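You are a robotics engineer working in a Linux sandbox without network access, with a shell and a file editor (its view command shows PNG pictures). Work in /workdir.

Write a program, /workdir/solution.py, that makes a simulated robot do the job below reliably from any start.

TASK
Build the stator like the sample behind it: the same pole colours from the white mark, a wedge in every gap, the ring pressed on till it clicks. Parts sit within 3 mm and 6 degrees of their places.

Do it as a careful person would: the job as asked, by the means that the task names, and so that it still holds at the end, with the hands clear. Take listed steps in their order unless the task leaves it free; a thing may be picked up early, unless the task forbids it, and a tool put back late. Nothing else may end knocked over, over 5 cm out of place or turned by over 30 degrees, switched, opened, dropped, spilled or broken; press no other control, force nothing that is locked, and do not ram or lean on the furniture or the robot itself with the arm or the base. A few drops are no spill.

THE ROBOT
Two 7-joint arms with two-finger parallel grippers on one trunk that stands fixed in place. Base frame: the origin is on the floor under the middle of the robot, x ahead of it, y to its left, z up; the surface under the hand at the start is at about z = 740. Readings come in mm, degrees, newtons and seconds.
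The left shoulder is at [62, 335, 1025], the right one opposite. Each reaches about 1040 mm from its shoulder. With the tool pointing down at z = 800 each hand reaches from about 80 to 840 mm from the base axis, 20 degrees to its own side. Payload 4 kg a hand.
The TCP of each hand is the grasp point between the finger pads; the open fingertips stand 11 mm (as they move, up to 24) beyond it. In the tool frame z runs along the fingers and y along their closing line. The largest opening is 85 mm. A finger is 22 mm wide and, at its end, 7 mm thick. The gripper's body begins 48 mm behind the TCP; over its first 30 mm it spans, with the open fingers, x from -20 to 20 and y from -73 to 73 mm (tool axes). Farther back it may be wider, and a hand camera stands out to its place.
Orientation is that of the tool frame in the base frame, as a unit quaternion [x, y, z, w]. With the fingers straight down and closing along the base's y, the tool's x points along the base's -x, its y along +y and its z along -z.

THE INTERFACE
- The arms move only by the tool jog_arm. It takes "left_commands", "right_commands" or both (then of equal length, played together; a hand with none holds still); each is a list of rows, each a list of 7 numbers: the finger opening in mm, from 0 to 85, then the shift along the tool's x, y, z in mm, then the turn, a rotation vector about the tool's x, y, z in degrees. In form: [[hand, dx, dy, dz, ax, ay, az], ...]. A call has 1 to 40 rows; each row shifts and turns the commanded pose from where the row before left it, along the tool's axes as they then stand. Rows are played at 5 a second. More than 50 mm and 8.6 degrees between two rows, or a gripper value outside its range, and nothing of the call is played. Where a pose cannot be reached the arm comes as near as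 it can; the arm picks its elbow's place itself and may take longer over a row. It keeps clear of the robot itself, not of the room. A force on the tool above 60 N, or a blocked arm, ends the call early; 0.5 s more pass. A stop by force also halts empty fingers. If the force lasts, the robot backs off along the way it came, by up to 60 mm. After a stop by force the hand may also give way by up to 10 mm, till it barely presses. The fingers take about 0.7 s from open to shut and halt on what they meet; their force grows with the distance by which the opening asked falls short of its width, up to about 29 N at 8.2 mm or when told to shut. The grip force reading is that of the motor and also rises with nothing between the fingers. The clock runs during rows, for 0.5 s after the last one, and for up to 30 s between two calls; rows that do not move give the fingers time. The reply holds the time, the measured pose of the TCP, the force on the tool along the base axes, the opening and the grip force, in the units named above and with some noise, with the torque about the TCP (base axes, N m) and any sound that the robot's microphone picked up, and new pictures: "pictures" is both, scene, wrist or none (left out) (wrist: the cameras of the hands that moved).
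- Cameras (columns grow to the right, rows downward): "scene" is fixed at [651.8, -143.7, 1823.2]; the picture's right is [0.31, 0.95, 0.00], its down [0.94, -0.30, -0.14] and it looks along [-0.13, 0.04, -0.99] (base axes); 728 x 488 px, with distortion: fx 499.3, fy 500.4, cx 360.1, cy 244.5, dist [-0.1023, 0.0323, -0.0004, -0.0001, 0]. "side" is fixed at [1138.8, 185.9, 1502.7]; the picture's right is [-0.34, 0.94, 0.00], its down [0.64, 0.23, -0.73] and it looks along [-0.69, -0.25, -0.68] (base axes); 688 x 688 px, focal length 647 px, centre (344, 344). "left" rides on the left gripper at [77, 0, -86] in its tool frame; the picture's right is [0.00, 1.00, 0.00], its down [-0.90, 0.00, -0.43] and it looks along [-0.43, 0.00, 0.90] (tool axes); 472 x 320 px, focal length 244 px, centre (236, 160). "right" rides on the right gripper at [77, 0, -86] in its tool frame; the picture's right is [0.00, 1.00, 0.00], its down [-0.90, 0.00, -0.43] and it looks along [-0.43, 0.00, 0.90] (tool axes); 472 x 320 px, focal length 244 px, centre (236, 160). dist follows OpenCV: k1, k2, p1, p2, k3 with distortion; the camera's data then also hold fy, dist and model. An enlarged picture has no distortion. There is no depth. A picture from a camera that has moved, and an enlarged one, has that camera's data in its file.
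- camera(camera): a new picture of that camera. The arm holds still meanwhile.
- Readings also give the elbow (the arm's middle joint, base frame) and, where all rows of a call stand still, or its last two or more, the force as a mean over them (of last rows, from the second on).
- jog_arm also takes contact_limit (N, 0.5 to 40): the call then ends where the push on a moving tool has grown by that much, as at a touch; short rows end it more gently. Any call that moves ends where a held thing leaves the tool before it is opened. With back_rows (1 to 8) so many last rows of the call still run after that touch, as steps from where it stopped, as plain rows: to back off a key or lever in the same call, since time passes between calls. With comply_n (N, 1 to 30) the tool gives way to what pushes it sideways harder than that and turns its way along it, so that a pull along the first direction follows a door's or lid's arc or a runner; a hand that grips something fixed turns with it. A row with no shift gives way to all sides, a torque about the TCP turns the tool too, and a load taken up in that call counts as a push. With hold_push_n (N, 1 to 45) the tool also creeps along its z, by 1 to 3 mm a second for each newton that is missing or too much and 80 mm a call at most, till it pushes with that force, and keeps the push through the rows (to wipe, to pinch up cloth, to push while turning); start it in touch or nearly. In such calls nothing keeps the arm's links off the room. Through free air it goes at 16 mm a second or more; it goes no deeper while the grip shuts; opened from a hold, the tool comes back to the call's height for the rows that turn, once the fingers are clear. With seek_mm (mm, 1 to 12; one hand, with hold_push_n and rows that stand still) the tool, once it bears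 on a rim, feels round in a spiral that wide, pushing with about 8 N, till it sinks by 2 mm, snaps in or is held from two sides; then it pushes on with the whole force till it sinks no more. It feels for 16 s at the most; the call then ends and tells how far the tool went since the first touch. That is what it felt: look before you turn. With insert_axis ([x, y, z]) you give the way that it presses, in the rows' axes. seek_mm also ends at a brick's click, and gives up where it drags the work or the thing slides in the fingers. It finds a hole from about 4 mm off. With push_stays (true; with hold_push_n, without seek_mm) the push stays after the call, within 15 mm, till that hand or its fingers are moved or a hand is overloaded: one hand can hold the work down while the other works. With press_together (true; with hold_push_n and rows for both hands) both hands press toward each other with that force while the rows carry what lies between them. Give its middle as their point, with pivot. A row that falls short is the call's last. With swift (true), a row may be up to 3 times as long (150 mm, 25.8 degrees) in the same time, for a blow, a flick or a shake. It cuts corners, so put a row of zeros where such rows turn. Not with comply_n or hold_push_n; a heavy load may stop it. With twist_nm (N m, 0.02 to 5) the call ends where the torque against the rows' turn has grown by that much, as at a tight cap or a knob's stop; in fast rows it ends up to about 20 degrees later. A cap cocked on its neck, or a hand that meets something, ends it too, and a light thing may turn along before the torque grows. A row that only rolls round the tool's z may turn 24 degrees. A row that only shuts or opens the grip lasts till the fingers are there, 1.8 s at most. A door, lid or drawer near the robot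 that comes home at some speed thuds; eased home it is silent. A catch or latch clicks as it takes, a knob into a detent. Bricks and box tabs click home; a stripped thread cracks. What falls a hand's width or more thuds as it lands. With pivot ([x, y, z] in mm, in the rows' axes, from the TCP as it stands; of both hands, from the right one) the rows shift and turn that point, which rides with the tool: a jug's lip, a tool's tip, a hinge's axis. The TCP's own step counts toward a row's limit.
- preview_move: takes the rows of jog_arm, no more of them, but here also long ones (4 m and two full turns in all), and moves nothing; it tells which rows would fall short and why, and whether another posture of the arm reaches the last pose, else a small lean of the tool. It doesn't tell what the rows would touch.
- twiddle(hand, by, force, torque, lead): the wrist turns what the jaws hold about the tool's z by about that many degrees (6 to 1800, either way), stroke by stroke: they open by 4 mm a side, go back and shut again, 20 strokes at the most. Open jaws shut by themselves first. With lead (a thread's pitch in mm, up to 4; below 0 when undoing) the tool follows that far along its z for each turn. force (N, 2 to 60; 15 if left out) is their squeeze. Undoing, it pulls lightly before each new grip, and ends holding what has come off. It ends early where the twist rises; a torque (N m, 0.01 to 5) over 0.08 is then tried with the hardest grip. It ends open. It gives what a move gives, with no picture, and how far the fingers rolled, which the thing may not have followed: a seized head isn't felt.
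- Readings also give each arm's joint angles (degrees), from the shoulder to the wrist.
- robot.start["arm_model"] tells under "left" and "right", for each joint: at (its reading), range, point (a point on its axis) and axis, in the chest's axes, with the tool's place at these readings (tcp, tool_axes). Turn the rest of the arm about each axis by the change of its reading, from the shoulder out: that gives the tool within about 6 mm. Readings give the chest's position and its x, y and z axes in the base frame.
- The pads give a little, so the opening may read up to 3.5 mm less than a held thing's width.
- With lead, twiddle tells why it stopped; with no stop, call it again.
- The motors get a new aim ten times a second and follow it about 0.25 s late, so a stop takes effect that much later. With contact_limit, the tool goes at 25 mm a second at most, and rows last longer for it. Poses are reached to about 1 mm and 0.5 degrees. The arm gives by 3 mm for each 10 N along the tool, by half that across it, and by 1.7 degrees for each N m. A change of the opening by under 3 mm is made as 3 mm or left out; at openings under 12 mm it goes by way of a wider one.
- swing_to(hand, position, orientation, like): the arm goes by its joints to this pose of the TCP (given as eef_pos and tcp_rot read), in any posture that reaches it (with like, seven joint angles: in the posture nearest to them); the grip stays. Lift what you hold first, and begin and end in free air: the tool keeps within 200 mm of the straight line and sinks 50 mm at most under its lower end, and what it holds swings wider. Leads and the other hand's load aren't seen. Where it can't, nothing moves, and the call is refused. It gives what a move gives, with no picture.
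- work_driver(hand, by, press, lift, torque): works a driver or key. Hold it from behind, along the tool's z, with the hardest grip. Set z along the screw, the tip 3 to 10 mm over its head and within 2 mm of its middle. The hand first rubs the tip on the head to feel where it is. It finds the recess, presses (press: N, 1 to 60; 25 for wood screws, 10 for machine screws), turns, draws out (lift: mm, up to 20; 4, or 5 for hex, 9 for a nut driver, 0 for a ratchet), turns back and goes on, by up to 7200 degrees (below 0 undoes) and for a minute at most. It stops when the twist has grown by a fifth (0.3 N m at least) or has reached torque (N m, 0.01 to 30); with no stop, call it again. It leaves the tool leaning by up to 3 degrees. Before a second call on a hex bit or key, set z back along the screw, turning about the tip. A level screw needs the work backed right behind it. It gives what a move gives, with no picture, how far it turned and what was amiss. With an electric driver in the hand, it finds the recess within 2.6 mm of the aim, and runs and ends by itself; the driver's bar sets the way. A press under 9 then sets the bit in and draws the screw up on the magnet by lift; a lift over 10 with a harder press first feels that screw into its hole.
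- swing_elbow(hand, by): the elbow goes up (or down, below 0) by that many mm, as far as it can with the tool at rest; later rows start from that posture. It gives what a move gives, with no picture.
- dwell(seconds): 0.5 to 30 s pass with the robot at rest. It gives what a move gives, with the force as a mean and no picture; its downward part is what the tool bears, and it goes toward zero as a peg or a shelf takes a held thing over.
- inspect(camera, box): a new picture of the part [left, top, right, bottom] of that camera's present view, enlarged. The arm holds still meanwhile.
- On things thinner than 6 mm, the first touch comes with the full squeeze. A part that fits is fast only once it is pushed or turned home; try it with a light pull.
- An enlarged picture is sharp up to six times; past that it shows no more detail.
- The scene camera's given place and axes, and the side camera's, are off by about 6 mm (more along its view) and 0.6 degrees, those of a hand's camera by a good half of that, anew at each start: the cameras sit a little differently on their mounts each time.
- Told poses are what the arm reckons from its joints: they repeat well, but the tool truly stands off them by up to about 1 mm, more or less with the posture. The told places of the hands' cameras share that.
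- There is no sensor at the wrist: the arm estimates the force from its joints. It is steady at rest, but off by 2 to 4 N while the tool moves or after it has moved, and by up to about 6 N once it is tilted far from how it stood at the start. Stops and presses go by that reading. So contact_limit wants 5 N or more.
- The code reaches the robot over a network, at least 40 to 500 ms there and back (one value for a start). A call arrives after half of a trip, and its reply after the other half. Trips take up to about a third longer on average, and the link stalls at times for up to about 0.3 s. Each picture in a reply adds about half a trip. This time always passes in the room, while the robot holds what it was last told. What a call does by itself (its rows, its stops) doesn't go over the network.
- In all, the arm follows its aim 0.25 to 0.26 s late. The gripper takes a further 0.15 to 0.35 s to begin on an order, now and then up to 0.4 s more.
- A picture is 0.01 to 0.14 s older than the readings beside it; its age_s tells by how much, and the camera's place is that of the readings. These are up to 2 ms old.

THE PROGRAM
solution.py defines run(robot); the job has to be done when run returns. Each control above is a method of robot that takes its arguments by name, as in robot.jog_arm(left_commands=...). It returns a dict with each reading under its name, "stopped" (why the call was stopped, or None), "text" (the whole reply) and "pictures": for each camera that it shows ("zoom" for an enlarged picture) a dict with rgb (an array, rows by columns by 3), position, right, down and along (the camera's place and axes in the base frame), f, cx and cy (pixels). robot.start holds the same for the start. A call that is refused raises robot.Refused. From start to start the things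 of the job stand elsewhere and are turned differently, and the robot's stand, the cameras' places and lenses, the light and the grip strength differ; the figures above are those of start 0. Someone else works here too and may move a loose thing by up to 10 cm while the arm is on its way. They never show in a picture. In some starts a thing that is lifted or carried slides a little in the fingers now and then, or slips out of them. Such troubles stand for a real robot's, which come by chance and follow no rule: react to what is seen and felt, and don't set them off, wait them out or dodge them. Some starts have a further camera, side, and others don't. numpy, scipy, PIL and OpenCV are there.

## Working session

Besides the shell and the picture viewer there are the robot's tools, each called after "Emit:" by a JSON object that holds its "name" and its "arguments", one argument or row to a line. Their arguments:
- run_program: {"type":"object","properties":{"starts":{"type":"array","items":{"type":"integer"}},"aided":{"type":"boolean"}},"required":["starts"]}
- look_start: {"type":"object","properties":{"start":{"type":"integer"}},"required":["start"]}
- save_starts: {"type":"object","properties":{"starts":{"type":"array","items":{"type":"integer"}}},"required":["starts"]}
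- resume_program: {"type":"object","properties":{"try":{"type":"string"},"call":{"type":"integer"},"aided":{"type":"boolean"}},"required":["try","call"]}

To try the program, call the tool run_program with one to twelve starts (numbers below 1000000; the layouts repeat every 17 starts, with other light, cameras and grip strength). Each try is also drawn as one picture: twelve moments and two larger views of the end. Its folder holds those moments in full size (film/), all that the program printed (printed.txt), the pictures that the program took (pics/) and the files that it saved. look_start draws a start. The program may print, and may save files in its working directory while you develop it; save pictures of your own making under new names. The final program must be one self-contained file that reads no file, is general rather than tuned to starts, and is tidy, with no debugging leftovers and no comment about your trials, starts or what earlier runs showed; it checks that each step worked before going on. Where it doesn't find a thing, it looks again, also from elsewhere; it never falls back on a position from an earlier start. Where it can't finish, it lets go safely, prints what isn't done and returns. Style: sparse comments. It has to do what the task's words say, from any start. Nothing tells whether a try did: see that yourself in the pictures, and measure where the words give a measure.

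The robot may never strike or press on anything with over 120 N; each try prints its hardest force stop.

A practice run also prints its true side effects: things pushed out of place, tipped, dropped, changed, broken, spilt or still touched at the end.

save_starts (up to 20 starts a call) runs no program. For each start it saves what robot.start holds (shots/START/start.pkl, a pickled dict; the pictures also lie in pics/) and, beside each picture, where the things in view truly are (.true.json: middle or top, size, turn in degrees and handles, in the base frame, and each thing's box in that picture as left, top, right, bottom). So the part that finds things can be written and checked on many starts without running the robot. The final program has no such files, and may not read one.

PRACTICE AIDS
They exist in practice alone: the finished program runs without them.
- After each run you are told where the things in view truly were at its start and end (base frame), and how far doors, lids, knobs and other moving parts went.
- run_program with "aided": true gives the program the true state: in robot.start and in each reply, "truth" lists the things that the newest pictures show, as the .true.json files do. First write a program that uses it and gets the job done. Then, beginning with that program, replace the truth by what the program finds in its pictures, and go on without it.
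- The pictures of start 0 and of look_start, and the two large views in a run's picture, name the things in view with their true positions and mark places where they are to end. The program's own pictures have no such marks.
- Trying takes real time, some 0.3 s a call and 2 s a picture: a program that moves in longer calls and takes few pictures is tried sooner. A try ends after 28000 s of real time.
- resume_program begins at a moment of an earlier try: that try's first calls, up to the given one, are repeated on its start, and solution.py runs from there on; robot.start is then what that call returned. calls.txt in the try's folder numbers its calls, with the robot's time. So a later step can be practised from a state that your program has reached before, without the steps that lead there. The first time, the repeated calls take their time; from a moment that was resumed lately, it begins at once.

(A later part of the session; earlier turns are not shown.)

```bash
cd /workdir && cat src/b2_find.py src/c_arm.py
```

```text
# ---------------------------------------------------------------- finding things

COLOURS = ('red', 'yellow', 'blue')
TINTS = {'red': (0, 14, 0.42), 'yellow': (48, 12, 0.55), 'blue': (226, 22, 0.4), 'copper': (18, 15, 0.38),
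         'wedge': (87, 27, 0.135), 'plate': (150, 24, 0.2), 'far blue': (250, 36, 0.24)}      # hue, range, least saturation


def shape_of(kind):
    return {'wedge': WEDGE, 'ring': RING}.get(kind, POLE)


def balanced_hsv(rgb):
    image = cv2.GaussianBlur(rgb.astype(np.float32) / 255, (0, 0), 0.7)
    grey = np.ones(3, np.float32)
    for most in (0.22, 0.12):
        hsv = cv2.cvtColor(image / grey, cv2.COLOR_RGB2HSV)
        plain = image[(hsv[..., 1] < most) & (hsv[..., 2] > 0.25) & (hsv[..., 2] < 0.92)]
        if len(plain) > 0.08 * hsv[..., 0].size:
            grey = np.median(plain / plain.mean(1, keepdims=True), 0)
    return cv2.cvtColor(image / grey, cv2.COLOR_RGB2HSV)


def tint(hsv, name):
    hue, span, least = TINTS[name]
    return (((span - abs(wrap(hsv[..., 0] - hue))) / 6 + 0.5).clip(0, 1)
            * ((hsv[..., 1] / least - 1) / 0.4 + 0.5).clip(0, 1) * (hsv[..., 2] > 0.05)).astype(np.float32)


def disc(radius):
    n = int(np.ceil(radius))
    return (np.hypot(*np.mgrid[-n:n + 1, -n:n + 1]) <= radius).astype(np.uint8)


def band_mean(image, inner, outer):
    n = int(np.ceil(outer))
    r = np.hypot(*np.mgrid[-n:n + 1, -n:n + 1])
    kernel = ((r >= inner) & (r <= outer)).astype(np.float32)
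    return cv2.filter2D(image.astype(np.float32), -1, kernel / kernel.sum())


class Stencil:
    """Where a view shows a part's colour, at about a pixel a millimetre, to lay outlines on."""

    def __init__(self, view, kind, near):
        hsv = balanced_hsv(view.rgb)
        self.view, self.shape = view, shape_of(kind)
        scale = float(view.scale(near))
        self.k = min(1.0, 1.2 / scale)
        mask = tint(hsv, kind)
        if kind in COLOURS:
            beside = cv2.dilate(mask, disc(5 * scale))
            mask = cv2.morphologyEx(np.maximum(mask, tint(hsv, 'copper') * beside), cv2.MORPH_CLOSE, disc(1.2 * scale))
        self.mask = cv2.resize(mask, None, fx=self.k, fy=self.k, interpolation=cv2.INTER_AREA)
        self.halo = disc(5 * scale * self.k)
        self.open = np.ones_like(self.mask)
        for shape, T in view.screens:
            for solid in shape.solids:
                self.fill(self.open, carry(T, solid), 0)

    def fill(self, image, points, value):
        uv = (self.view.project(points) * self.k - 0.5).clip(-2000, 2000)
        cv2.fillConvexPoly(image, cv2.convexHull((uv * 16).astype(np.int32)), value, shift=4)

    def outline(self, T):
        image = np.zeros_like(self.mask)
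        side = carry(inv(T), self.view.eye)[0]
        for solid, coloured in zip(self.shape.solids, self.shape.coloured):
            if coloured or side * np.sign(solid[0, 0]) > POLE_T / 2:
                self.fill(image, carry(T, solid), float(coloured))
        return image

    def overlap(self, T):
        body = self.outline(T)
        around = cv2.dilate(body, self.halo) - body
        return (body * self.mask).sum() / ((body * self.open).sum() + (around * self.mask).sum() + 20)

    def slide(self, T, radius):
        """The best overlap to be had by shifting T over the table, and that pose."""
        body = self.outline(T)
        around = cv2.dilate(body, self.halo) - body
        x, y, w, h = cv2.boundingRect((around + body).astype(np.uint8))
        if w == 0:
            return 0.0, T
        middle = carry(T, self.shape.corners.mean(0))
        n = int(radius * self.view.scale(middle) * self.k) + 1
        patch = np.pad(self.mask, n)[y:y + h + 2 * n, x:x + w + 2 * n]
        inner, outer = (cv2.matchTemplate(patch, t[y:y + h, x:x + w], cv2.TM_CCORR) for t in (body, around))
        merit = inner / (body.sum() + outer + 20)
        row, col = np.unravel_index(merit.argmax(), merit.shape)
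        there = self.view.ground(self.view.project(middle) + (np.array([col, row]) - n) / self.k, middle[2])
        return float(merit.max()), shifted(T, there - middle)

    def climb(self, T, moves, sizes):
        """Improves the overlap by trying the moves (in T's own axes) at shrinking sizes."""
        best = self.overlap(T)
        for size in sizes:
            for _ in range(8):
                merit, trial = max(((self.overlap(t), t) for t in (T @ nudge(s * size * np.array(m, float))
                                                                   for m in moves for s in (1, -1))), key=first)
                if merit <= best:
                    break
                best, T = merit, trial
        return best, T


def first(pair):
    return pair[0]


def find_part(views, kind, near, radius, floor):
    """The pose of a pole or wedge standing near a place, its merit, and its lead over any other turn."""
    shape = shape_of(kind)
    stencils = [Stencil(v, kind, (near[0], near[1], floor + 30)) for v in views]
    trials = [stencils[-1].slide(spin(yaw, (near[0], near[1], floor)), radius) for yaw in range(0, 360, 12)]
    if max(trials, key=first)[0] < 0.4:
        return None, 0.0, 0.0
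    trials = sorted((stencils[-1].slide(T, 8) for _, T in trials), key=first, reverse=True)
    picked, results = [], []
    for _, T in trials:
        if len(picked) < 4 and all(gap(T, other)[1] > 40 or gap(T, other)[0] > 20 for other in picked):
            picked.append(T)
            _, T = stencils[-1].climb(T, [(1, 0, 0, 0, 0, 0), (0, 1, 0, 0, 0, 0), (0, 0, 0, 0, 0, 3)], (1.5, 0.7))
            T, share, _ = fit(shape, T, views, [2, 2, 1, 0.1, 0.1, 4], [1.5, 1, 0.6, 0.4])
            results.append(((2 * np.mean([s.overlap(T) for s in stencils]) + share) / 3, T))
    merit, T = max(results, key=first)
    rivals = [m for m, other in results if gap(T, other)[1] > 25 and gap(T, other)[0] < 15]
    return T, merit, merit - max(rivals, default=0)


def seek(shape, view, poses, radius, step=2.0):
    """The pose, shifted over the table, at which most of the shape's edges meet edges in the view."""
    tone = cv2.GaussianBlur(view.tone, (0, 0), max(0.8, 0.6 * step * float(view.scale(poses[0][:3, 3]))))
    gx, gy = (cv2.Sobel(tone, -1, *d) / 8 for d in ((1, 0), (0, 1)))
    tensor = np.dstack([(gx * gx).sum(2), (gx * gy).sum(2), (gy * gy).sum(2)])
    full = np.percentile(np.sqrt(tensor[..., 0] + tensor[..., 2]), 92)
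    line = np.arange(-radius, radius + 0.1, step)
    shifts = np.array([(x, y, 0) for x in line for y in line if np.hypot(x, y) <= radius])
    results = []
    for T in poses:
        points = carry(T, shape.points[::2])
        seen = ~shape.hides(T, view.eye, points)
        points = points[seen]
        u, v = unit(view.project(points + shape.tangents[::2][seen] @ T[:3, :3].T) - view.project(points)).T
        uv = view.project(points + shifts[:, None])
        xx, xy, yy = np.moveaxis(sample(tensor, uv), 2, 0)
        across = np.sqrt(abs(v * v * xx - 2 * u * v * xy + u * u * yy))
        along = np.sqrt(abs(u * u * xx + 2 * u * v * xy + v * v * yy))
        merit = (((across - 1.5 * along) / full).clip(0, 1) * view.inside(uv)).mean(1)
        results.append((merit.max(), shifted(T, shifts[merit.argmax()])))
    return max(results, key=first)[1]


def find_housing(views, guess):
    """The housing's pose, the share of its edges met, and the camera's mounting that makes the views agree."""
    rows, places = [np.diag([0.02, 0.02, 0.5, 0.15, 0.15, 0.15])], [np.r_[guess[:3, 3] * (0.02, 0.02, 0.5), 0, 0, 0]]
    good = []
    for view in views:
        T = seek(HOUSING, view, [guess @ spin(a) for a in (-6, -3, 0, 3, 6)], 36)
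        T, share, _ = fit(HOUSING, T, [view], [3, 3, 4, 0.1, 0.1, 3], [3, 2, 1.2, 0.8, 0.5])
        print('   view', show(T), round(share, 2))  #D
        if share > 0.55:
            good.append((view, T))
            rows.append(np.hstack([np.eye(3), -view.T[:3, :3]]))
            places.append(T[:3, 3])
    if len(good) < 3:
        return guess, 0.0, np.eye(4)
    x = np.linalg.lstsq(np.vstack(rows), np.concatenate(places), rcond=None)[0]
    for view, _ in good:
        view.T = view.T @ frame(x[3:])
    T = guess @ spin(np.median([yaw_of(inv(guess) @ T) for _, T in good]))
    T[:3, 3] = x[:3]
    return fit(HOUSING, T, [v for v, _ in good], [3, 3, 1, 0.1, 0.1, 1], [2, 1.2, 0.8, 0.5, 0.4], [3, 3, 3, 0.4, 0.4, 0.4])


def find_ring(view, near, radius, z, loose_z=1.0, tabs=True):
    T = seek(RING, view, [frame((near[0], near[1], z))], radius)
    T, share, _ = fit(RING, T, [view], [3, 3, loose_z, 0.1, 0.1, 0.1], [3, 2, 1.2, 0.8])
    if not tabs:
        return T, share
    value = view.tone.mean(2)
    black, light = (np.median(sample(value, view.project(carry(T, circle(r, h))))) for r, h in ((TAB_R, RING_H), (45, 0)))
    dark = ((black + 0.4 * (light - black) - value) / (0.25 * (light - black) + 1e-3)).clip(-1, 1)

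    def cover(solids, pose):
        image = np.zeros(value.shape, np.uint8)
        for solid in solids:
            cv2.fillConvexPoly(image, cv2.convexHull((view.project(carry(pose, solid)) * 16 - 8).astype(np.int32)), 1, shift=4)
        return image > 0

    dark[cover(RING.solids[:-2], T)] = 0
    for shape, pose in view.screens:
        dark[cover(shape.solids, pose)] = 0
    yaw = max(np.arange(0, 180, 1.5), key=lambda a: dark[cover(RING.solids[-2:], T @ spin(a))].sum())
    return fit(RING, T @ spin(yaw), [view], [1, 1, loose_z, 0.1, 0.1, 2], [1.2, 0.8, 0.5])[:2]


def find_mark(view, centre, rim, angles):
    """Which of the bearings has the white mark on the wall under the rim; None if none shows it."""
    value, results = view.tone.mean(2), [(0.0, None)]
    heights = rim - np.arange(14.0, 28.0, 2)
    for angle in angles:
        spot = heading(angle) * HOUSING_R + (centre[0], centre[1], rim - 20)
        if unit(view.eye - spot) @ heading(angle) > 0.2 and view.shows(spot[None])[0]:
            wall = heading(angle + np.array([-7.5, -6, -2, 0, 2, 6, 7.5]))[:, None] * (HOUSING_R + 0.5)
            level = np.median(sample(value, view.project(wall + heights[:, None] * UP + (centre[0], centre[1], 0))), 1)
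            results.append((level[2:5].min() / max(level[:2].mean(), level[5:].mean()) - 1, angle))
    contrast, angle = max(results, key=first)
    return angle if contrast > 0.15 else None


def pole_colours(view, centre, rim, angles):
    """How much of each colour shows on the pole tops at the bearings."""
    hsv = balanced_hsv(view.rgb)
    top = np.array([(POLE_R + x, y, POLE_H - CORE_TOP - 0.5) for x in (-11, -1.5, 0, 1.5, 11) for y in range(-12, 13, 3)])
    uv = view.project([carry(spin(a, (centre[0], centre[1], rim)), top) for a in angles])
    return np.stack([sample(tint(hsv, c), uv).mean(1) for c in COLOURS], 1)


class Overview:
    """The work area as the scene camera shows it, redrawn from straight above."""
    CELL = 2.5
    X, Y = np.meshgrid(np.arange(250, 1150, CELL), np.arange(-750, 700, CELL), indexing='ij')

    def __init__(self, picture):
        lens = np.array([[picture['f'], 0, picture['cx'] - 0.5], [0, picture.get('fy', picture['f']), picture['cy'] - 0.5], [0, 0, 1]])
        ideal = lens.copy()
        ideal[1, 1] = picture['f']
        self.view = View(dict(picture, rgb=cv2.undistort(picture['rgb'], lens, picture.get('dist', np.zeros(5)), None, ideal)))
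        self.hsv = balanced_hsv(self.view.rgb)
        self.grey = (self.hsv[..., 1] < 0.13) & (self.hsv[..., 2] > 0.15)

    def colour(self, kind):
        return tint(self.hsv, 'far blue' if kind == 'blue' else kind)

    def plan(self, image, z):
        uv = self.view.project(np.dstack([self.X, self.Y, np.full_like(self.X, z)]))
        return sample(image.astype(np.float32), uv), self.view.inside(uv)

    def band(self, image, z, inner, outer):
        """The mean of the image between two distances from each place at height z."""
        values, seen = self.plan(image, z)
        total, share = (band_mean(m, inner / self.CELL, outer / self.CELL) for m in (values * seen, seen))
        return total / np.maximum(share, 0.3)

    def off(self, place):
        return np.hypot(self.X - place[0], self.Y - place[1])

    def peak(self, merit, least):
        merit = merit * (np.hypot(self.X, abs(self.Y) - 330) < 1050)
        i = np.unravel_index(merit.argmax(), merit.shape)
        return np.array([self.X[i], self.Y[i]]) if merit[i] > least else None

    def housing(self):
        green = tint(self.hsv, 'plate')
        z = TABLE_Z + 20
        place = self.peak(np.minimum(self.band(green, z, 0, 50), 1.5 * self.band(green, z, 85, 110)) - 2 * self.band(green, z, 140, 170), 0.2)
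        if place is None:
            return None
        return seek(HOUSING, self.view, [spin(a, (*place, TABLE_Z + RIM)) for a in range(-30, 30, 6)], 24)

    def sample_stator(self, housing):
        z = TABLE_Z + RIM + 10
        masks = [self.colour(c) for c in COLOURS]
        merit = np.sort([self.band(m, z, 34, 60) for m in masks], 0)[:2].sum(0) - 0.3 * self.band(sum(masks), z, 0, 25)
        return self.peak(merit * (self.off(housing) > 150), 0.2)

    def ring(self, others):
        value, z = np.sqrt(self.hsv[..., 2]), TABLE_Z + RING_H
        merit = 1 - self.band(value, z, 66, 77) / (np.minimum(self.band(value, z, 30, 54), self.band(value, z, 90, 104)) + 1e-3)
        merit *= (self.band(self.grey, z, 90, 130) > 0.3) & self.plan(value, z)[1]
        for place in others:
            merit *= self.off(place) > 130
        return self.peak(merit, 0.15)

    def parts(self, kind, housing, sample_place):
        """Places of compact spots of the part's colour, the clearest first."""
        mask, z = self.colour(kind), TABLE_Z + 35
        fine = self.band(mask, z, 0, 6)
        steps = (heading(np.arange(0, 180, 15.0))[:, :2] * 36 / self.CELL).round().astype(int)
        streak = np.max([np.minimum(np.roll(fine, s, (0, 1)), np.roll(fine, -s, (0, 1))) for s in steps], 0)
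        merit = self.band(mask, z, 0, 14) - self.band(mask, z, 32, 44) - 0.7 * streak
        merit *= (self.band(self.grey, z, 28, 70) / 0.55).clip(0, 1) ** 2
        merit *= (self.off(housing) > 85) & (self.off(sample_place) > np.where(self.X > sample_place[0] - 30, 200, 105))
        places = []
        while len(places) < 9 and (place := self.peak(merit, 0.22)) is not None:
            places.append(place)
            merit *= self.off(place) > 36
        return places


# ---------------------------------------------------------------- arms

FLIP = np.diag([-1.0, 1.0, -1.0, 1.0])
LENS = frame((77, 0, -86), (0, -25.5, 0)) @ spin(90)      # hand camera in the tool frame
WRIST, REACH = 309.5, 727.0


def tool(p, yaw, pitch=0.0):
    """Tool pointing down; at yaw 0 its camera is on the robot's side, and pitch swings the camera up."""
    return spin(yaw, p) @ FLIP @ frame(turn=(0, pitch, 0))


def yaw_and_lean(T):
    axis = np.cross(-UP, T[:3, 2])
    lean = unit(axis) * np.degrees(np.arctan2(np.linalg.norm(axis), -T[2, 2]))
    return yaw_of(frame(turn=-lean) @ T @ FLIP), lean


class Arm:
    def __init__(self, robot, side):
        self.robot, self.side = robot, side
        self.sign = 1 if side == 'left' else -1
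        self.shoulder = np.array(robot.start['chest position']) + robot.start['arm_model'][side]['point'][1]
        self.mount = np.eye(4)
        self.home = tool((260, 600 * self.sign, 1000), 150 * self.sign)
        self.opening = 85.0
        self.heard = []
        self.read(robot.start)
        self.resync()

    def read(self, reply):
        self.reply = reply
        self.pose = frame(reply[self.side + '_eef_pos'], Rotation.from_quat(reply[self.side + '_tcp_rot']).as_rotvec(degrees=True))
        self.force = np.array(reply[self.side + '_contact_force'])
        self.width = reply[self.side + '_grip_width']
        self.heard += [line for line in reply['text'].split('\n') if line.startswith('heard')]

    def resync(self):
        """Takes the pose read for the one commanded."""
        rough = self.sign * (165 - self.reply[self.side + '_joint angles'][6]) + bearing(self.wrist(self.pose))
        self.aim, self.yaw = self.pose, rough + wrap(yaw_and_lean(self.pose)[0] - rough)

    def wrist(self, T):
        return carry(T, (0, 0, -WRIST)) - self.shoulder

    def twist(self, T):
        """How far the last joint stands from the middle of its range."""
        return wrap(yaw_and_lean(T)[0] - self.sign * 165 - bearing(self.wrist(T)))

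    def wound(self, T):
        """The tool's yaw within the wrist's range."""
        return self.sign * 165 + bearing(self.wrist(T)) + self.twist(T)

    def strain(self, T):
        """How ill a pose suits the arm; infinite out of its range."""
        far, twist = np.linalg.norm(self.wrist(T)), abs(self.twist(T))
        if far > REACH or twist > 160 or T[2, 2] > -0.55:
            return np.inf
        return (max(0, far - 690) / 20) ** 2 + (max(0, twist - 115) / 20) ** 2 + (tilt_of(T) / 20) ** 2

    def can(self, *targets):
        rows = [[float(v) for v in row] for row, _, _ in self.rows(targets, 300, 45)]
        try:
            return 'short' not in self.robot.preview_move(**{self.side + '_commands': rows})['text']
        except self.robot.Refused:
            return True

    def reachable(self, T):
        """T, drawn level towards the shoulder till it lies within reach."""
        wrist = self.wrist(T)
        over = np.hypot(*wrist[:2]) - np.sqrt((REACH + 3) ** 2 - wrist[2] ** 2)
        return shifted(T, -heading(bearing(wrist)) * max(over, 0))

    def rows(self, targets, step, turn, start=None):
        rows, here, yaw = [], self.aim if start is None else start, self.yaw
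        for target in targets:
            lean, (end_yaw, end_lean) = yaw_and_lean(here)[1], yaw_and_lean(target)
            end_yaw = yaw + wrap(end_yaw - yaw) if abs(wrap(end_yaw - yaw)) < 10 and abs(self.twist(target)) > 160 else self.wound(target)
            p, way = here[:3, 3], target[:3, 3] - here[:3, 3]
            angle = np.hypot(end_yaw - yaw, np.linalg.norm(end_lean - lean))
            n = int(np.ceil(max(np.linalg.norm(way) / step, angle / turn, 1e-6)))
            for t in np.arange(1, n + 1) / n:
                y = yaw + t * (end_yaw - yaw)
                there = frame(p + t * way, lean + t * (end_lean - lean)) @ spin(y) @ FLIP
                change = inv(here) @ there
                rows.append(([self.opening, *change[:3, 3], *turn_of(change)], there, y))
                here = there
            yaw = end_yaw
        return rows

    def jog(self, rows, **options):
        self.read(self.robot.jog_arm(**{self.side + '_commands': [[float(v) for v in r] for r in rows]}, **options))
        return not self.reply['stopped'] and 'short by' not in self.reply['text']

    def still(self, n):
        return [[self.opening] + [0] * 6] * n

    def move(self, *targets, opening=None, step=45.0, turn=7.5, rest=0, **options):
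        """Goes through the targets; False if the arm stopped or fell short on the way."""
        if opening is not None:
            self.opening = opening
        plan = self.rows(targets, step, turn)
        for first in range(0, len(plan), 36):
            part = plan[first:first + 36]
            last = first + 36 >= len(plan)
            if not self.jog([row for row, _, _ in part] + self.still(rest * last), **options):
                self.resync()
                return False
            _, self.aim, self.yaw = part[-1]
        return True

    def rise(self, height):
        """Goes straight up into free air, where the pose read is the one commanded."""
        self.move(self.reachable(raised(self.aim, height)), step=15, rest=2)
        self.resync()

    def grip(self, opening, rest=3):
        self.opening = opening
        self.jog(self.still(rest))
        return self.width

    def look(self, points, margin):
        """A picture of the hand camera, enlarged to the given points."""
        wide = View(self.robot.start['pictures'][self.side])
        wide.T = self.pose @ LENS @ self.mount
        uv, size = wide.project(points), np.array(wide.rgb.shape[1::-1])
        pad = margin * wide.scale(points).max()
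        low, high = (uv.min(0) - pad).clip(0, size), (uv.max(0) + pad).clip(0, size)
        half = size / 2 * np.clip(((high - low) / size).max(), 1 / 6, 1)
        middle = ((low + high) / 2).clip(half, size - half)
        reply = self.robot.inspect(camera=self.side, box=[int(round(v)) for v in (*(middle - half), *(middle + half))])
        self.truth = reply.get('truth', [])  #D
        view = View(reply['pictures']['zoom'], self.mount)
        view.screens = [(hand_shape(self.width), self.pose)]
        return view
```

```bash
cd /workdir && cat src/dbg.py src/d_plan.py src/x_resume.py
```

```text
DBG = [0]
def draw(view, items, name):
    im = cv2.resize(view.rgb[:, :, ::-1], None, fx=2, fy=2, interpolation=cv2.INTER_CUBIC)
    for shape, T in items:
        P = carry(T, shape.points)
        seen = view.shows(P, [i for i in items if i[1] is not T]) & ~shape.hides(T, view.eye, P)
        for u in view.project(P[seen]) * 2 - .5:
            cv2.circle(im, tuple((u * 8).astype(int).tolist()), 7, (255, 0, 255) if shape is WEDGE else (0, 255, 0), -1, cv2.LINE_AA, 3)
    DBG[0] += 1
    cv2.imwrite(f'd{DBG[0]:03d}_{name}.png', im)
def show(T): return np.r_[T[:3, 3], turn_of(T)].round(2).tolist()
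def said(A): return [l for l in A.reply['text'].split('\n') if not any(k in l for k in ('eef_pos','tcp_rot','contact_force','moment','grip_','joint ang','elbow','chest','time_s','allow a turn','mean force','truth'))]
def error(arm, kind, P):
    T = [t for t in getattr(arm, 'truth', []) if kind in t['name']]
    if not T: return ''
    c = carry(P, (0, 0, {'wedge': 26, 'ring': 15.5}.get(kind, 33)))
    t = min(T, key=lambda t: apart(t['centre'], c))
    return 'ERR %s %.0f tilt %s' % ((c - t['centre']).round(1).tolist(), wrap(yaw_of(P) - t['yaw']), t.get('tilt'))


# ---------------------------------------------------------------- planning

class Grip:
    """A tool pose in a part's frame, from the place of the fingertips."""

    def __init__(self, tip, yaw, pitch, width, spare, cost=0.0):
        self.T = tool(np.array(tip, float) + UP * 11 * abs(np.sin(np.radians(pitch))), yaw, pitch) @ frame((0, 0, -fingertip(width)))
        self.width, self.opening = width, width + spare
        self.cost = cost + (min(pitch, 0) / 25) ** 2


def grips(kind, seating):
    """The ways to hold a part; with seating, only those that can put it in its seat."""
    if kind == 'ring':
        ways = [((s * TAB_R, 0, TAB_TOP - 9.5), 90, TAB_T, 16, 1.0) for s in (1, -1)]
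        ways += [((s * (TAB_R + 2.5), 0, TAB_TOP - 15), 0, TAB_W, 14, 0.0) for s in (1, -1)]
    elif kind == 'wedge':
        ways = [((1.45, -3.3 * s, WEDGE_H - 15), 30 * s, 23.2, 15, 0.0) for s in (1, -1)]
        ways += [((0, 0, WEDGE_H - 15), 90, WEDGE_L, 14, 1.5)]
    else:
        ways = [((0, 0, POLE_H - 11.3), 90, POLE_T, 18, 0.0)] + [((0, 0, POLE_H - 24), 0, POLE_W - 0.5, 16, 1.0)] * (not seating)
    return [Grip(tip, yaw + flip, pitch, width, spare, cost) for tip, yaw, width, spare, cost in ways
            for flip in (0, 180) for pitch in (0, 8, -8, 16, -16, 24, -24, 32, -32, 40)]


def hand_points(opening):
    """Points over the outside of the fingers, the gripper and its camera."""
    w, tip = opening / 2, fingertip(opening)
    boxes = [((-11, 0, 11), (s * w, s * (w + 7.5)), (tip, tip - 12, tip - 24)) for s in (1, -1)]
    boxes += [((-14, 14), (s * w, s * (w + 12), s * (w + 22)), (tip - 26, -25)) for s in (1, -1)]
    boxes += [((-38, -20, 20, 38), range(-73, 74, 18), (-48, -85)), ((45, 60, 80, 100), (-24, 0, 24), (-66, -90, -112))]
    return np.vstack([np.stack(np.meshgrid(*box), -1).reshape(-1, 3) for box in boxes])


def clearance(points, posts, floor):
    """The least distance of the points from the floor and from posts (x, y, radius, top)."""
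    posts = np.reshape(posts, (-1, 4))
    beside = np.linalg.norm(points[:, None, :2] - posts[:, :2], axis=2) - posts[:, 2]
    return min(np.maximum(beside, points[:, 2:] - posts[:, 3]).min(initial=np.inf), points[:, 2].min() - floor)


def crowding(T, opening, posts, floor):
    room = clearance(carry(T, hand_points(opening)), posts, floor)
    return np.inf if room < -4 else (max(0, 7 - room) / 3) ** 2


def viewpoints(arm, target, distance, posts):
    """Tool poses that aim the hand camera at the target: (strain, pose, bearing of the eye, slant)."""
    axis = heading(bearing(arm.shoulder - target) + 90)
    found = []
    for lean in range(0, 50, 8):
        for yaw in range(0, 360, 15):
            T = frame(turn=axis * lean) @ tool((0, 0, 0), yaw)
            eye = T @ LENS
            T = shifted(T, target - eye[:3, 2] * distance - eye[:3, 3])
            strain = arm.strain(T)
            if strain < np.inf and clearance(carry(T, hand_points(85)), posts, SAFE_Z) > 10:
                found.append((strain, T, bearing(-eye[:3, 2]), tilt_of(eye)))
    return found


def resumed(robot, folder, n):
    import pickle
    first_reply = pickle.load(open(f'/workdir/shots/{n}/start.pkl', 'rb'))
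    for k in ('arm_model', 'pictures'):
        if not robot.start.get(k): robot.start[k] = first_reply[k]
    st = pickle.load(open(f'/workdir/runs/{folder}/state.pkl', 'rb'))
    job = Job(robot)
    for a in job.arms:
        a.mount = st['mount'][a.side]; job.housing[a] = st['housing'][a.side]
    job.centre = job.housing[job.arms[1]]; job.floor = st['floor']; job.offset = st['offset']
    job.seated = [(WEDGE if w else POLE, T) for w, T in st['seated']]
    return job
```

```bash
cd /workdir && cat src/e_job.py
```

```text
# ---------------------------------------------------------------- the job

class Job:
    def __init__(self, robot):
        self.robot = robot
        self.arms = [Arm(robot, 'left'), Arm(robot, 'right')]
        self.busy = list(self.arms)       # arms that are not parked
        self.housing = {}                 # its frame as each arm reckons it, x towards the mark
        self.centre = None
        self.sample = None
        self.loose = []                   # (kind, place) on the table
        self.seated = []                  # (shape, pose in the housing's frame)
        self.spots = []                   # places where something was seen to stand
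        self.floor = TABLE_Z

    # ---- getting about

    def posts(self, skip=None):
        posts = [(*self.centre[:2, 3], 80, self.floor + RIM + 13), (*self.centre[:2, 3], 125, self.floor + 18)] if self.centre is not None else []
        if self.sample is not None:
            posts += [(*self.sample, 88, self.floor + 93)]
            posts += [(*(self.sample + heading(a)[:2] * 115), 42, self.floor + 165) for a in range(-75, 76, 15)]
        for kind, place in self.loose:
            if place is not skip:
                posts += [(*place, *{'wedge': (15, self.floor + WEDGE_H), 'ring': (80, self.floor + TAB_TOP)}.get(kind, (23, self.floor + POLE_H)))]
        return posts

    def travel(self, arm, T, opening=None, load=None, rest=2):
        """Goes up, across and down to T, with hand and load above everything on the table."""
        if arm not in self.busy:
            self.busy.append(arm)
        points = hand_points(85 if load is None else arm.width)
        points = points if load is None else np.vstack([points, load])
        posts, low = self.posts(), min(T[2, 3], arm.aim[2, 3])
        for z in np.arange(low, low + 300, 12):
            way = [arm.reachable(at_height(pose, max(z, pose[2, 3]))) for pose in (arm.aim, T)]
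            poses = [pose for _, pose, _ in arm.rows(way[1:], 25, 10, way[0])]
            if all(clearance(carry(pose, points), posts, SAFE_Z) > 8 for pose in poses + way[:1]):
                break
        if gap(way[0], arm.aim)[0] > 3 and opening not in (None, arm.opening):
            self.must(arm, arm.move(way[0], step=30))
        self.must(arm, arm.move(*way, T, opening=opening, step=45 if load is None else 32, turn=8 if load is None else 6.5, rest=rest))
        if rest and gap(arm.pose, T)[0] > 2.5:
            print('   off', show(inv(T) @ arm.pose))  #D
            arm.resync()
            self.must(arm, arm.move(T, step=15, rest=rest))

    def must(self, arm, went):
        if not went:
            print('   stop', said(arm))  #D
            raise Trouble('the %s arm stopped on its way' % arm.side)

    def park(self, arm):
        self.travel(arm, arm.home, rest=0)
        self.busy.remove(arm)

    def view_from(self, arms, target, distance, side=None, slant=30, twist=None):
        """Takes the hand camera that suits best to a view of the target; returns its arm."""
        options = []
        for arm in arms:
            for cost, T, eye_side, eye_slant in viewpoints(arm, np.array(target, float), distance, self.posts()):
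                cost = 0.3 * cost + (0 if slant is None else (eye_slant - slant) / 8) ** 2
                cost += (0 if side is None else wrap(eye_side - side) / 20) ** 2
                cost += abs(arm.wound(T) - arm.yaw) / 200 if twist is None else ((arm.twist(T) - twist) / 15) ** 2
                options.append((cost, arm, T))
        for _, arm, T in sorted(options, key=first)[:12]:
            self.clear_for(arm)
            if arm.can(T):
                self.travel(arm, T, opening=85)
                return arm
        raise Trouble('no hand camera can be brought to look at %d, %d' % (target[0], target[1]))

    def clear_for(self, arm):
        for other in self.busy[:]:
            if other is not arm:
                self.park(other)

    # ---- looking

    def survey(self):
        """Finds the housing, the sample and the loose parts from above."""
        self.clear_for(None)
        seen = Overview(self.robot.camera(camera='scene')['pictures']['scene'])
        housing = seen.housing() if self.centre is None else seek(HOUSING, seen.view, [self.centre], 36)
        if housing is None:
            raise Trouble('the housing is not to be seen')
        if self.centre is None:
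            self.centre = housing
        if not self.seated:
            self.offset = (self.centre - housing)[:2, 3]
        here = self.centre[:2, 3] - self.offset
        sample_place = seen.sample_stator(here)
        if sample_place is None:
            raise Trouble('the sample is not to be seen')
        self.sample = sample_place + self.offset
        self.loose = [(kind, p + self.offset) for kind in COLOURS + ('wedge',) for p in seen.parts(kind, here, sample_place)]
        ring = seen.ring([here, sample_place])
        self.loose += [('ring', ring + self.offset)] if ring is not None else []
        print('survey', self.offset.round(), self.sample.round(), [(k[0], *p.round().astype(int).tolist()) for k, p in self.loose])  #D

    def calibrate(self, arm):
        """Measures the housing from several sides, and with it how the hand camera sits."""
        rim, views = carry(self.centre, circle(HOUSING_R, 0)), []
        for twists in ((120, 40, -40, -120), (-80, 0, 80)):
            for twist in twists:
                self.view_from([arm], self.centre[:3, 3], 225, slant=None, twist=twist * -arm.sign)
                views.append(arm.look(rim, 40))
            for view in views:
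                view.T = view.told
            T, share, mount = find_housing(views, self.centre)
            print(arm.side, 'housing', show(T), round(share, 2), 'mount', show(mount))  #D
            if share > 0.6:
                draw(views[0], [(HOUSING, T)], 'cal')  #D
                arm.mount, self.housing[arm] = mount, T
                self.centre, self.floor = T, T[2, 3] - RIM
                return
        raise Trouble('the housing could not be measured')

    def find_housing_mark(self):
        for side in (180, 120, 240, 60, 300, 0):
            arm = self.view_from(self.arms, self.centre[:3, 3] - 15 * UP, 250, side, 48)
            H = self.housing[arm]
            view = arm.look(carry(H, circle(HOUSING_R, -15)), 20)
            angle = find_mark(view, H[:2, 3], H[2, 3], yaw_of(H) + np.arange(0, 360, 60))
            print('mark', angle); draw(view, [(HOUSING, H)], 'mark')  #D
            if angle is not None:
                self.housing = {a: T @ spin(angle - yaw_of(H)) for a, T in self.housing.items()}
                return
        raise Trouble("the housing's white mark was not found")

    def read_sample(self):
        """The sample's pole colours, anticlockwise from its white mark."""
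        rim = self.floor + RIM
        for side in (180, 135, 225, 160, 200, 90, 270):
            arm = self.view_from(self.arms, (*self.sample, rim - 10), 290, side, 43)
            view = arm.look(circle(RING_OUT, rim - 10) + (*self.sample, 0), 45)
            ring, share = find_ring(view, self.sample, 40, rim - RING_SEAT, tabs=False)
            mark = find_mark(view, ring[:2, 3], rim, np.arange(0, 360, 1.0))
            print('sample', show(ring), round(share, 2), mark); draw(view, [(RING, ring)], 'sample')  #D
            if share > 0.4 and mark is not None:
                amounts = pole_colours(view, ring[:2, 3], rim, mark + np.arange(0, 360, 60))
                print(amounts.astype(float).round(2).tolist())  #D
                second, most = np.sort(amounts, 1)[:, 1:].T
                if (most > 0.2).all() and (most > 2 * second).all():
                    return [COLOURS[i] for i in amounts.argmax(1)]
            self.survey()
        raise Trouble('the sample could not be read')

    def locate(self, arm, kind, place):
        """The pose of the part that stands near the place, from a look of the hand camera."""
        target = np.array([*place, self.floor + (10 if kind == 'ring' else 32)])
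        if kind == 'ring':
            self.view_from([arm], target, 250, slant=28)
            view = arm.look(circle(RING_OUT, 0) + target, 35)
            P, merit = find_ring(view, place, 30, self.floor)
            print('  locate ring', show(P), round(merit, 2), error(arm, kind, P)); draw(view, [(RING, P)], 'ring')  #D
            return P if merit > 0.5 else None
        views, side = [], None
        for _ in range(3):
            self.view_from([arm], target, 200, side, 38)
            views.append(arm.look(target + block((-25, 25), (-25, 25), (-32, 34)), 18))
            P, merit, lead = find_part(views, kind, place, 22, self.floor)
            print('  locate', kind, P is not None and show(P), round(merit, 2), round(lead, 2), P is not None and error(arm, kind, P)); draw(views[-1], [(shape_of(kind), P)] * (P is not None), 'find')  #D
            if merit < 0.55:
                return None
            if merit > 0.7 and lead > 0.04:
                return P
            place, side = P[:2, 3], bearing(views[-1].eye - target) + 100
        return P if merit > 0.65 else None

    # ---- handling

    def plan(self, arm, kind, P, goals, place, seating):
        """The best grip that takes the part from P to one of the goals, and that goal; None if there is none."""
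        shift = P[:2, 3] - place
        around = [np.r_[np.array(p[:2]) + shift * (p[2] < 30), p[2:]] for p in self.posts(place)]
        there = [p for p in self.posts(place) if not seating or apart(p, goals[0][:2, 3]) > 70 or p[2] < 30]
        options = []
        for grip in grips(kind, seating):
            T = P @ grip.T
            cost = grip.cost + (arm.strain(T) + arm.strain(raised(T, 95))) / 2
            if cost < np.inf:
                cost += crowding(T, grip.opening, around, self.floor)
                for goal in goals:
                    end = goal @ grip.T
                    strain = (arm.strain(end) + arm.strain(raised(end, 85))) / 2
                    if cost + strain < np.inf:
                        options.append((cost + strain + crowding(end, grip.opening, there, self.floor), grip, goal))
        for cost, grip, goal in sorted(options, key=first)[:10]:
            if cost < np.inf and arm.can(raised(P @ grip.T, 95), P @ grip.T, raised(P @ grip.T, 95), raised(goal @ grip.T, 85), goal @ grip.T):
                print('  plan', round(cost, 1), 'w', grip.width, 'tilt', round(tilt_of(grip.T)), 'twist', round(arm.twist(P @ grip.T)), round(arm.twist(goal @ grip.T)))  #D
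                return grip, goal
            print('  plan refused', round(cost, 1), round(arm.twist(P @ grip.T)), round(arm.twist(goal @ grip.T)))  #D
        return None

    def pick(self, arm, kind, P, grip):
        """Takes the part up; returns its pose in the tool frame."""
        shape = shape_of(kind)
        self.travel(arm, raised(P @ grip.T, 42), opening=grip.opening)
        view = arm.look(carry(P, shape.corners), 15)
        P, share, _ = fit(shape, P, [view], [2, 2, 0.7, 0.1, 0.1, 3], [2, 1.2, 0.8, 0.5, 0.4])
        cover = 1.0 if kind == 'ring' else Stencil(view, kind, P[:3, 3]).overlap(P)
        print('  hover', show(P), round(share, 2), round(cover, 2), error(arm, kind, P)); draw(view, [(shape, P)], 'hover')  #D
        if share < 0.45 or cover < 0.65:
            raise Trouble('the %s is no longer where it was seen' % name(kind))
        T = P @ grip.T
        self.must(arm, arm.move(raised(T, 28), T, step=8, contact_limit=8, rest=1))
        width = arm.grip(0, 4)
        print('  grip', width, arm.force, show(inv(T) @ arm.pose))  #D
        if abs(width - grip.width) > 3.5:
            arm.grip(grip.opening)
            raise Trouble('the grip on the %s is not right' % name(kind))
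        return inv(arm.pose) @ P

    def measure(self, arm, kind, hold):
        """The held part's pose in the tool frame and the housing's pose, from one picture."""
        shape, H = shape_of(kind), self.housing[arm]
        P = arm.pose @ hold
        view = arm.look(carry(P, shape.corners), 28)
        P, share, _ = fit(shape, P, [view], [2, 2, 2, 2, 2, 2], [2, 1.2, 0.8, 0.5, 0.35])
        cover = 1.0 if kind == 'ring' else Stencil(view, kind, P[:3, 3]).overlap(P)
        screens = [(shape, P)] + [(s, H @ T) for s, T in self.seated]
        seen, housing_share, _ = fit(HOUSING, H, [view], [1, 1, 0.7, 0.1, 0.1, 0.3], [1, 0.6, 0.4], screens=screens)
        print('  measure', show(inv(arm.pose @ hold) @ P), round(share, 2), round(cover, 2), 'H', show(inv(H) @ seen), round(housing_share, 2), arm.width, arm.force); draw(view, [(shape, P), (HOUSING, seen)] + screens[1:], 'held')  #D
        return inv(arm.pose) @ P, seen if housing_share > 0.6 else H

    def insert(self, arm, kind, hold, grip, seat):
        shape = shape_of(kind)
        inward, least, over = {'wedge': (0.3, 2, 15.5), 'ring': (0, 2, 1)}.get(kind, (0.4, 2, 2))
        for limit, x, y in ((15, 0, 0), (20, 0, 0), (20, 0.9, 1), (20, 0.9, -1), (20, -0.8, 0)):
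            self.travel(arm, at_height(self.housing[arm] @ seat, SAFE_Z + 10) @ inv(hold), load=carry(hold, shape.corners))
            hold, H = self.measure(arm, kind, hold)
            goal = H @ seat @ frame((x - inward, y, 0))
            lowest = carry(goal @ inv(hold), hand_points(grip.width))[:, 2].min()
            stop = max(least, H[2, 3] + over - lowest)
            went = arm.move(at_height(goal, SAFE_Z + 2) @ inv(hold), raised(goal, stop) @ inv(hold), step=5, contact_limit=limit, rest=1)
            print('  down', went, round(stop, 1), show(inv(goal) @ arm.pose @ hold), arm.force, arm.width, '' if went else said(arm))  #D
            if (arm.pose @ hold)[2, 3] - goal[2, 3] < stop + (2.5 if kind == 'ring' else 6):
                break
        else:
            raise Trouble('the %s does not go in' % name(kind))
        arm.grip(grip.width + 10)
        arm.rise(30)
        view = arm.look(carry(H @ seat, shape.corners), 15)
        P, share, _ = fit(shape, H @ seat, [view], [1, 1, 3, 1, 1, 1], [2, 1.2, 0.8, 0.5], screens=[(HOUSING, H)] + [(s, H @ T) for s, T in self.seated])
        print('  seated', show(inv(H @ seat) @ P), round(share, 2), error(arm, kind, P), said(arm)); draw(view, [(shape, P), (HOUSING, H)] + [(s, H @ T) for s, T in self.seated], 'seated')  #D

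    def press_poses(self, arm):
        """Poses for the shut fingers on the ring's tab on the arm's side, the best first."""
        H = self.housing[arm]
        outward = H[:3, 1] * np.sign(H[1, 1]) * arm.sign
        tab = H[:3, 3] + outward * TAB_R + UP * (TAB_TOP - RING_SEAT)
        options = []
        for direction in (bearing(outward), bearing(arm.shoulder - tab)):
            for lean in range(0, 31, 6):
                for yaw in range(-30, 31, 15):
                    T = frame(tab, heading(direction + 90) * lean) @ tool((0, 0, 0), bearing(-outward) + yaw)
                    T = raised(T @ frame((0, 0, -fingertip(0))), 7 * np.sin(np.radians(lean)))
                    room = ((carry(T, hand_points(0)) - H[:3, 3]) @ outward).min()
                    options.append((arm.strain(raised(T, 30)) + (max(0, 35 - room) / 5) ** 2, T))
        return [T for cost, T in sorted(options, key=first)[:8] if cost < np.inf]

    def press(self):
        """Presses both tabs of the ring at once; True if it clicked."""
        for arm in self.arms[::-1]:
            T = next((T for T in self.press_poses(arm) if arm.can(raised(T, 30), raised(T, -3))), None)
            if T is None:
                raise Trouble('the %s hand cannot reach the ring' % arm.side)
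            print('  press', arm.side, round(tilt_of(T)), round(arm.twist(T)))  #D
            self.travel(arm, raised(T, 16), opening=0)
        for arm in self.arms:
            arm.move(raised(arm.aim, -13), step=3, contact_limit=8)
            print('  touch', arm.side, arm.pose[:3, 3], arm.force)  #D
        for push in (22, 35):
            reply = self.robot.jog_arm(**{a.side + '_commands': a.still(10) for a in self.arms}, hold_push_n=push)
            for arm in self.arms:
                arm.read(reply)
                print('  push', push, arm.side, arm.pose[:3, 3], arm.force, said(arm))  #D
            if self.clicked():
                break
        rows = {a.side + '_commands': [[0.0, *(a.pose[2, :3] * 8), 0, 0, 0]] * 8 + a.still(2) for a in self.arms}
        reply = self.robot.jog_arm(**rows)
        for arm in self.arms:
            arm.read(reply)
            arm.resync()
        return self.clicked()

    def clicked(self):
        return any('snap' in sound or 'click' in sound for arm in self.arms for sound in arm.heard)

    def free_spots(self, arm, skip):
        """Upright poses on the bare table, among the things seen on it, that suit both arms."""
        hull = cv2.convexHull(np.float32(self.spots))
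        posts, found = self.posts(skip), []
        for x in np.arange(-200, 200, 20.0) + self.centre[0, 3]:
            for y in np.arange(-400, 400, 20.0) + self.centre[1, 3]:
                room = clearance(np.array([[x, y, self.floor + 5]]), posts, -np.inf)
                if room > 35 and cv2.pointPolygonTest(hull, (x, y), True) > -5:
                    far = max(apart((x, y), a.shoulder) for a in self.arms)
                    found.append((max(far, 620) - 2 * min(room, 70), (x, y, self.floor)))
        return [spin(yaw, p) for _, p in sorted(found, key=first)[:1] for yaw in range(0, 360, 30)]

    def set_down(self, arm, kind, hold, grip, goal):
        self.travel(arm, at_height(goal, SAFE_Z + 10) @ inv(hold), load=carry(hold, shape_of(kind).corners))
        self.must(arm, arm.move(raised(goal, 15) @ inv(hold), step=20))
        arm.move(raised(goal, -3) @ inv(hold), step=3, contact_limit=6, rest=1)
        print('  set down', show(inv(goal) @ arm.pose @ hold), arm.force)  #D
        arm.grip(grip.opening)
        arm.rise(30)
        self.loose.insert(0, (kind, goal[:2, 3]))

    def choose(self, kind, seat):
        """The arm and the loose part that suit the seat best."""
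        options = []
        for rank, place in enumerate(p for k, p in self.loose if k == kind):
            for arm in self.arms:
                at_seat = min(arm.strain(raised(self.housing[arm] @ seat, 60) @ g.T) for g in grips(kind, True))
                far = apart(place, arm.shoulder)
                options.append((min(at_seat, 30) + (max(0, far - 640) / 30) ** 2 + far / 1000 + 50 * (rank >= self.missing(kind)), (arm, place)))
        if not options:
            raise Trouble('no %s is to be seen' % name(kind))
        return min(options, key=first)[1]

    def missing(self, kind):
        return sum(k == kind for k, _ in self.todo)

    def fill(self, kind):
        """Brings a part to one of the open seats of its kind; returns that seat."""
        seats = [seat for k, seat in self.todo if k == kind]
        for _ in range(3):
            arm, place = self.choose(kind, seats[0])
            print(kind, 'to', round(yaw_of(seats[0])), 'by', arm.side, 'from', place.round(), 't', arm.reply['time_s'])  #D
            P = self.locate(arm, kind, place)
            if P is None:
                raise Trouble('the %s is not where it was seen' % name(kind))
            self.spots.append(P[:2, 3])
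            for seat in seats + [None]:
                goals = self.free_spots(arm, place) if seat is None else [self.housing[arm] @ seat @ spin(a) for a in (0, 180)[:1 + (kind == 'ring')]]
                way = self.plan(arm, kind, P, goals, place, seat is not None)
                if way:
                    break
            else:
                raise Trouble('the %s cannot be gripped' % name(kind))
            grip, goal = way
            hold = self.pick(arm, kind, P, grip)
            self.loose = [item for item in self.loose if item[1] is not place]
            if seat is not None:
                self.insert(arm, kind, hold, grip, inv(self.housing[arm]) @ goal)
                return seat
            self.set_down(arm, kind, hold, grip, goal)
        raise Trouble('the %s could not be brought within reach' % name(kind))

    def build(self):
        self.survey()
        for arm in self.arms:
            self.calibrate(arm)
        self.survey()
        self.spots = [p for _, p in self.loose if _ in COLOURS] + list(carry(self.centre, circle(120, 0, 45))[:, :2])
        self.find_housing_mark()
        self.dump()  #D
        colours = self.read_sample()
        print(colours)  #D
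        self.todo = [(c, spin(60 * k) @ frame((POLE_R, 0, -CORE_TOP))) for k, c in enumerate(colours)]
        self.todo.sort(key=lambda item: -apart((self.housing[self.arms[0]] @ item[1])[:2, 3], self.arms[0].shoulder))
        self.todo += [('wedge', spin(60 * k + 30) @ frame((WEDGE_R, 0, -CORE_TOP))) for k in range(6)]
        self.todo += [('ring', spin(90, (0, 0, -RING_SEAT)))]
        while self.todo:
            kind = self.todo[0][0]
            for _ in range(3):
                try:
                    seat = self.fill(kind)
                    break
                except Trouble as trouble:
                    print('TROUBLE', trouble, [(a.width, a.heard) for a in self.arms])  #D
                    if any(a.opening == 0 and a.width > 5 for a in self.arms): return  #D
                    self.survey()
            else:
                return
            self.seated.append((shape_of(kind), seat))
            self.todo = [item for item in self.todo if item[1] is not seat]
        print('heard', [a.heard for a in self.arms])  #D
        for arm in self.arms:
            arm.heard = []
        print('CLICK', self.press())  #D
        self.clear_for(None)
    def dump(self):  #D
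        import pickle; pickle.dump(dict(housing={a.side: self.housing[a] for a in self.arms}, mount={a.side: a.mount for a in self.arms}, floor=self.floor, offset=self.offset, seated=[(s is WEDGE, T) for s, T in self.seated]), open('state.pkl', 'wb'))  #D


def name(kind):
    return kind + ' pole' if kind in COLOURS else kind


def run(robot):
    Job(robot).build()
```

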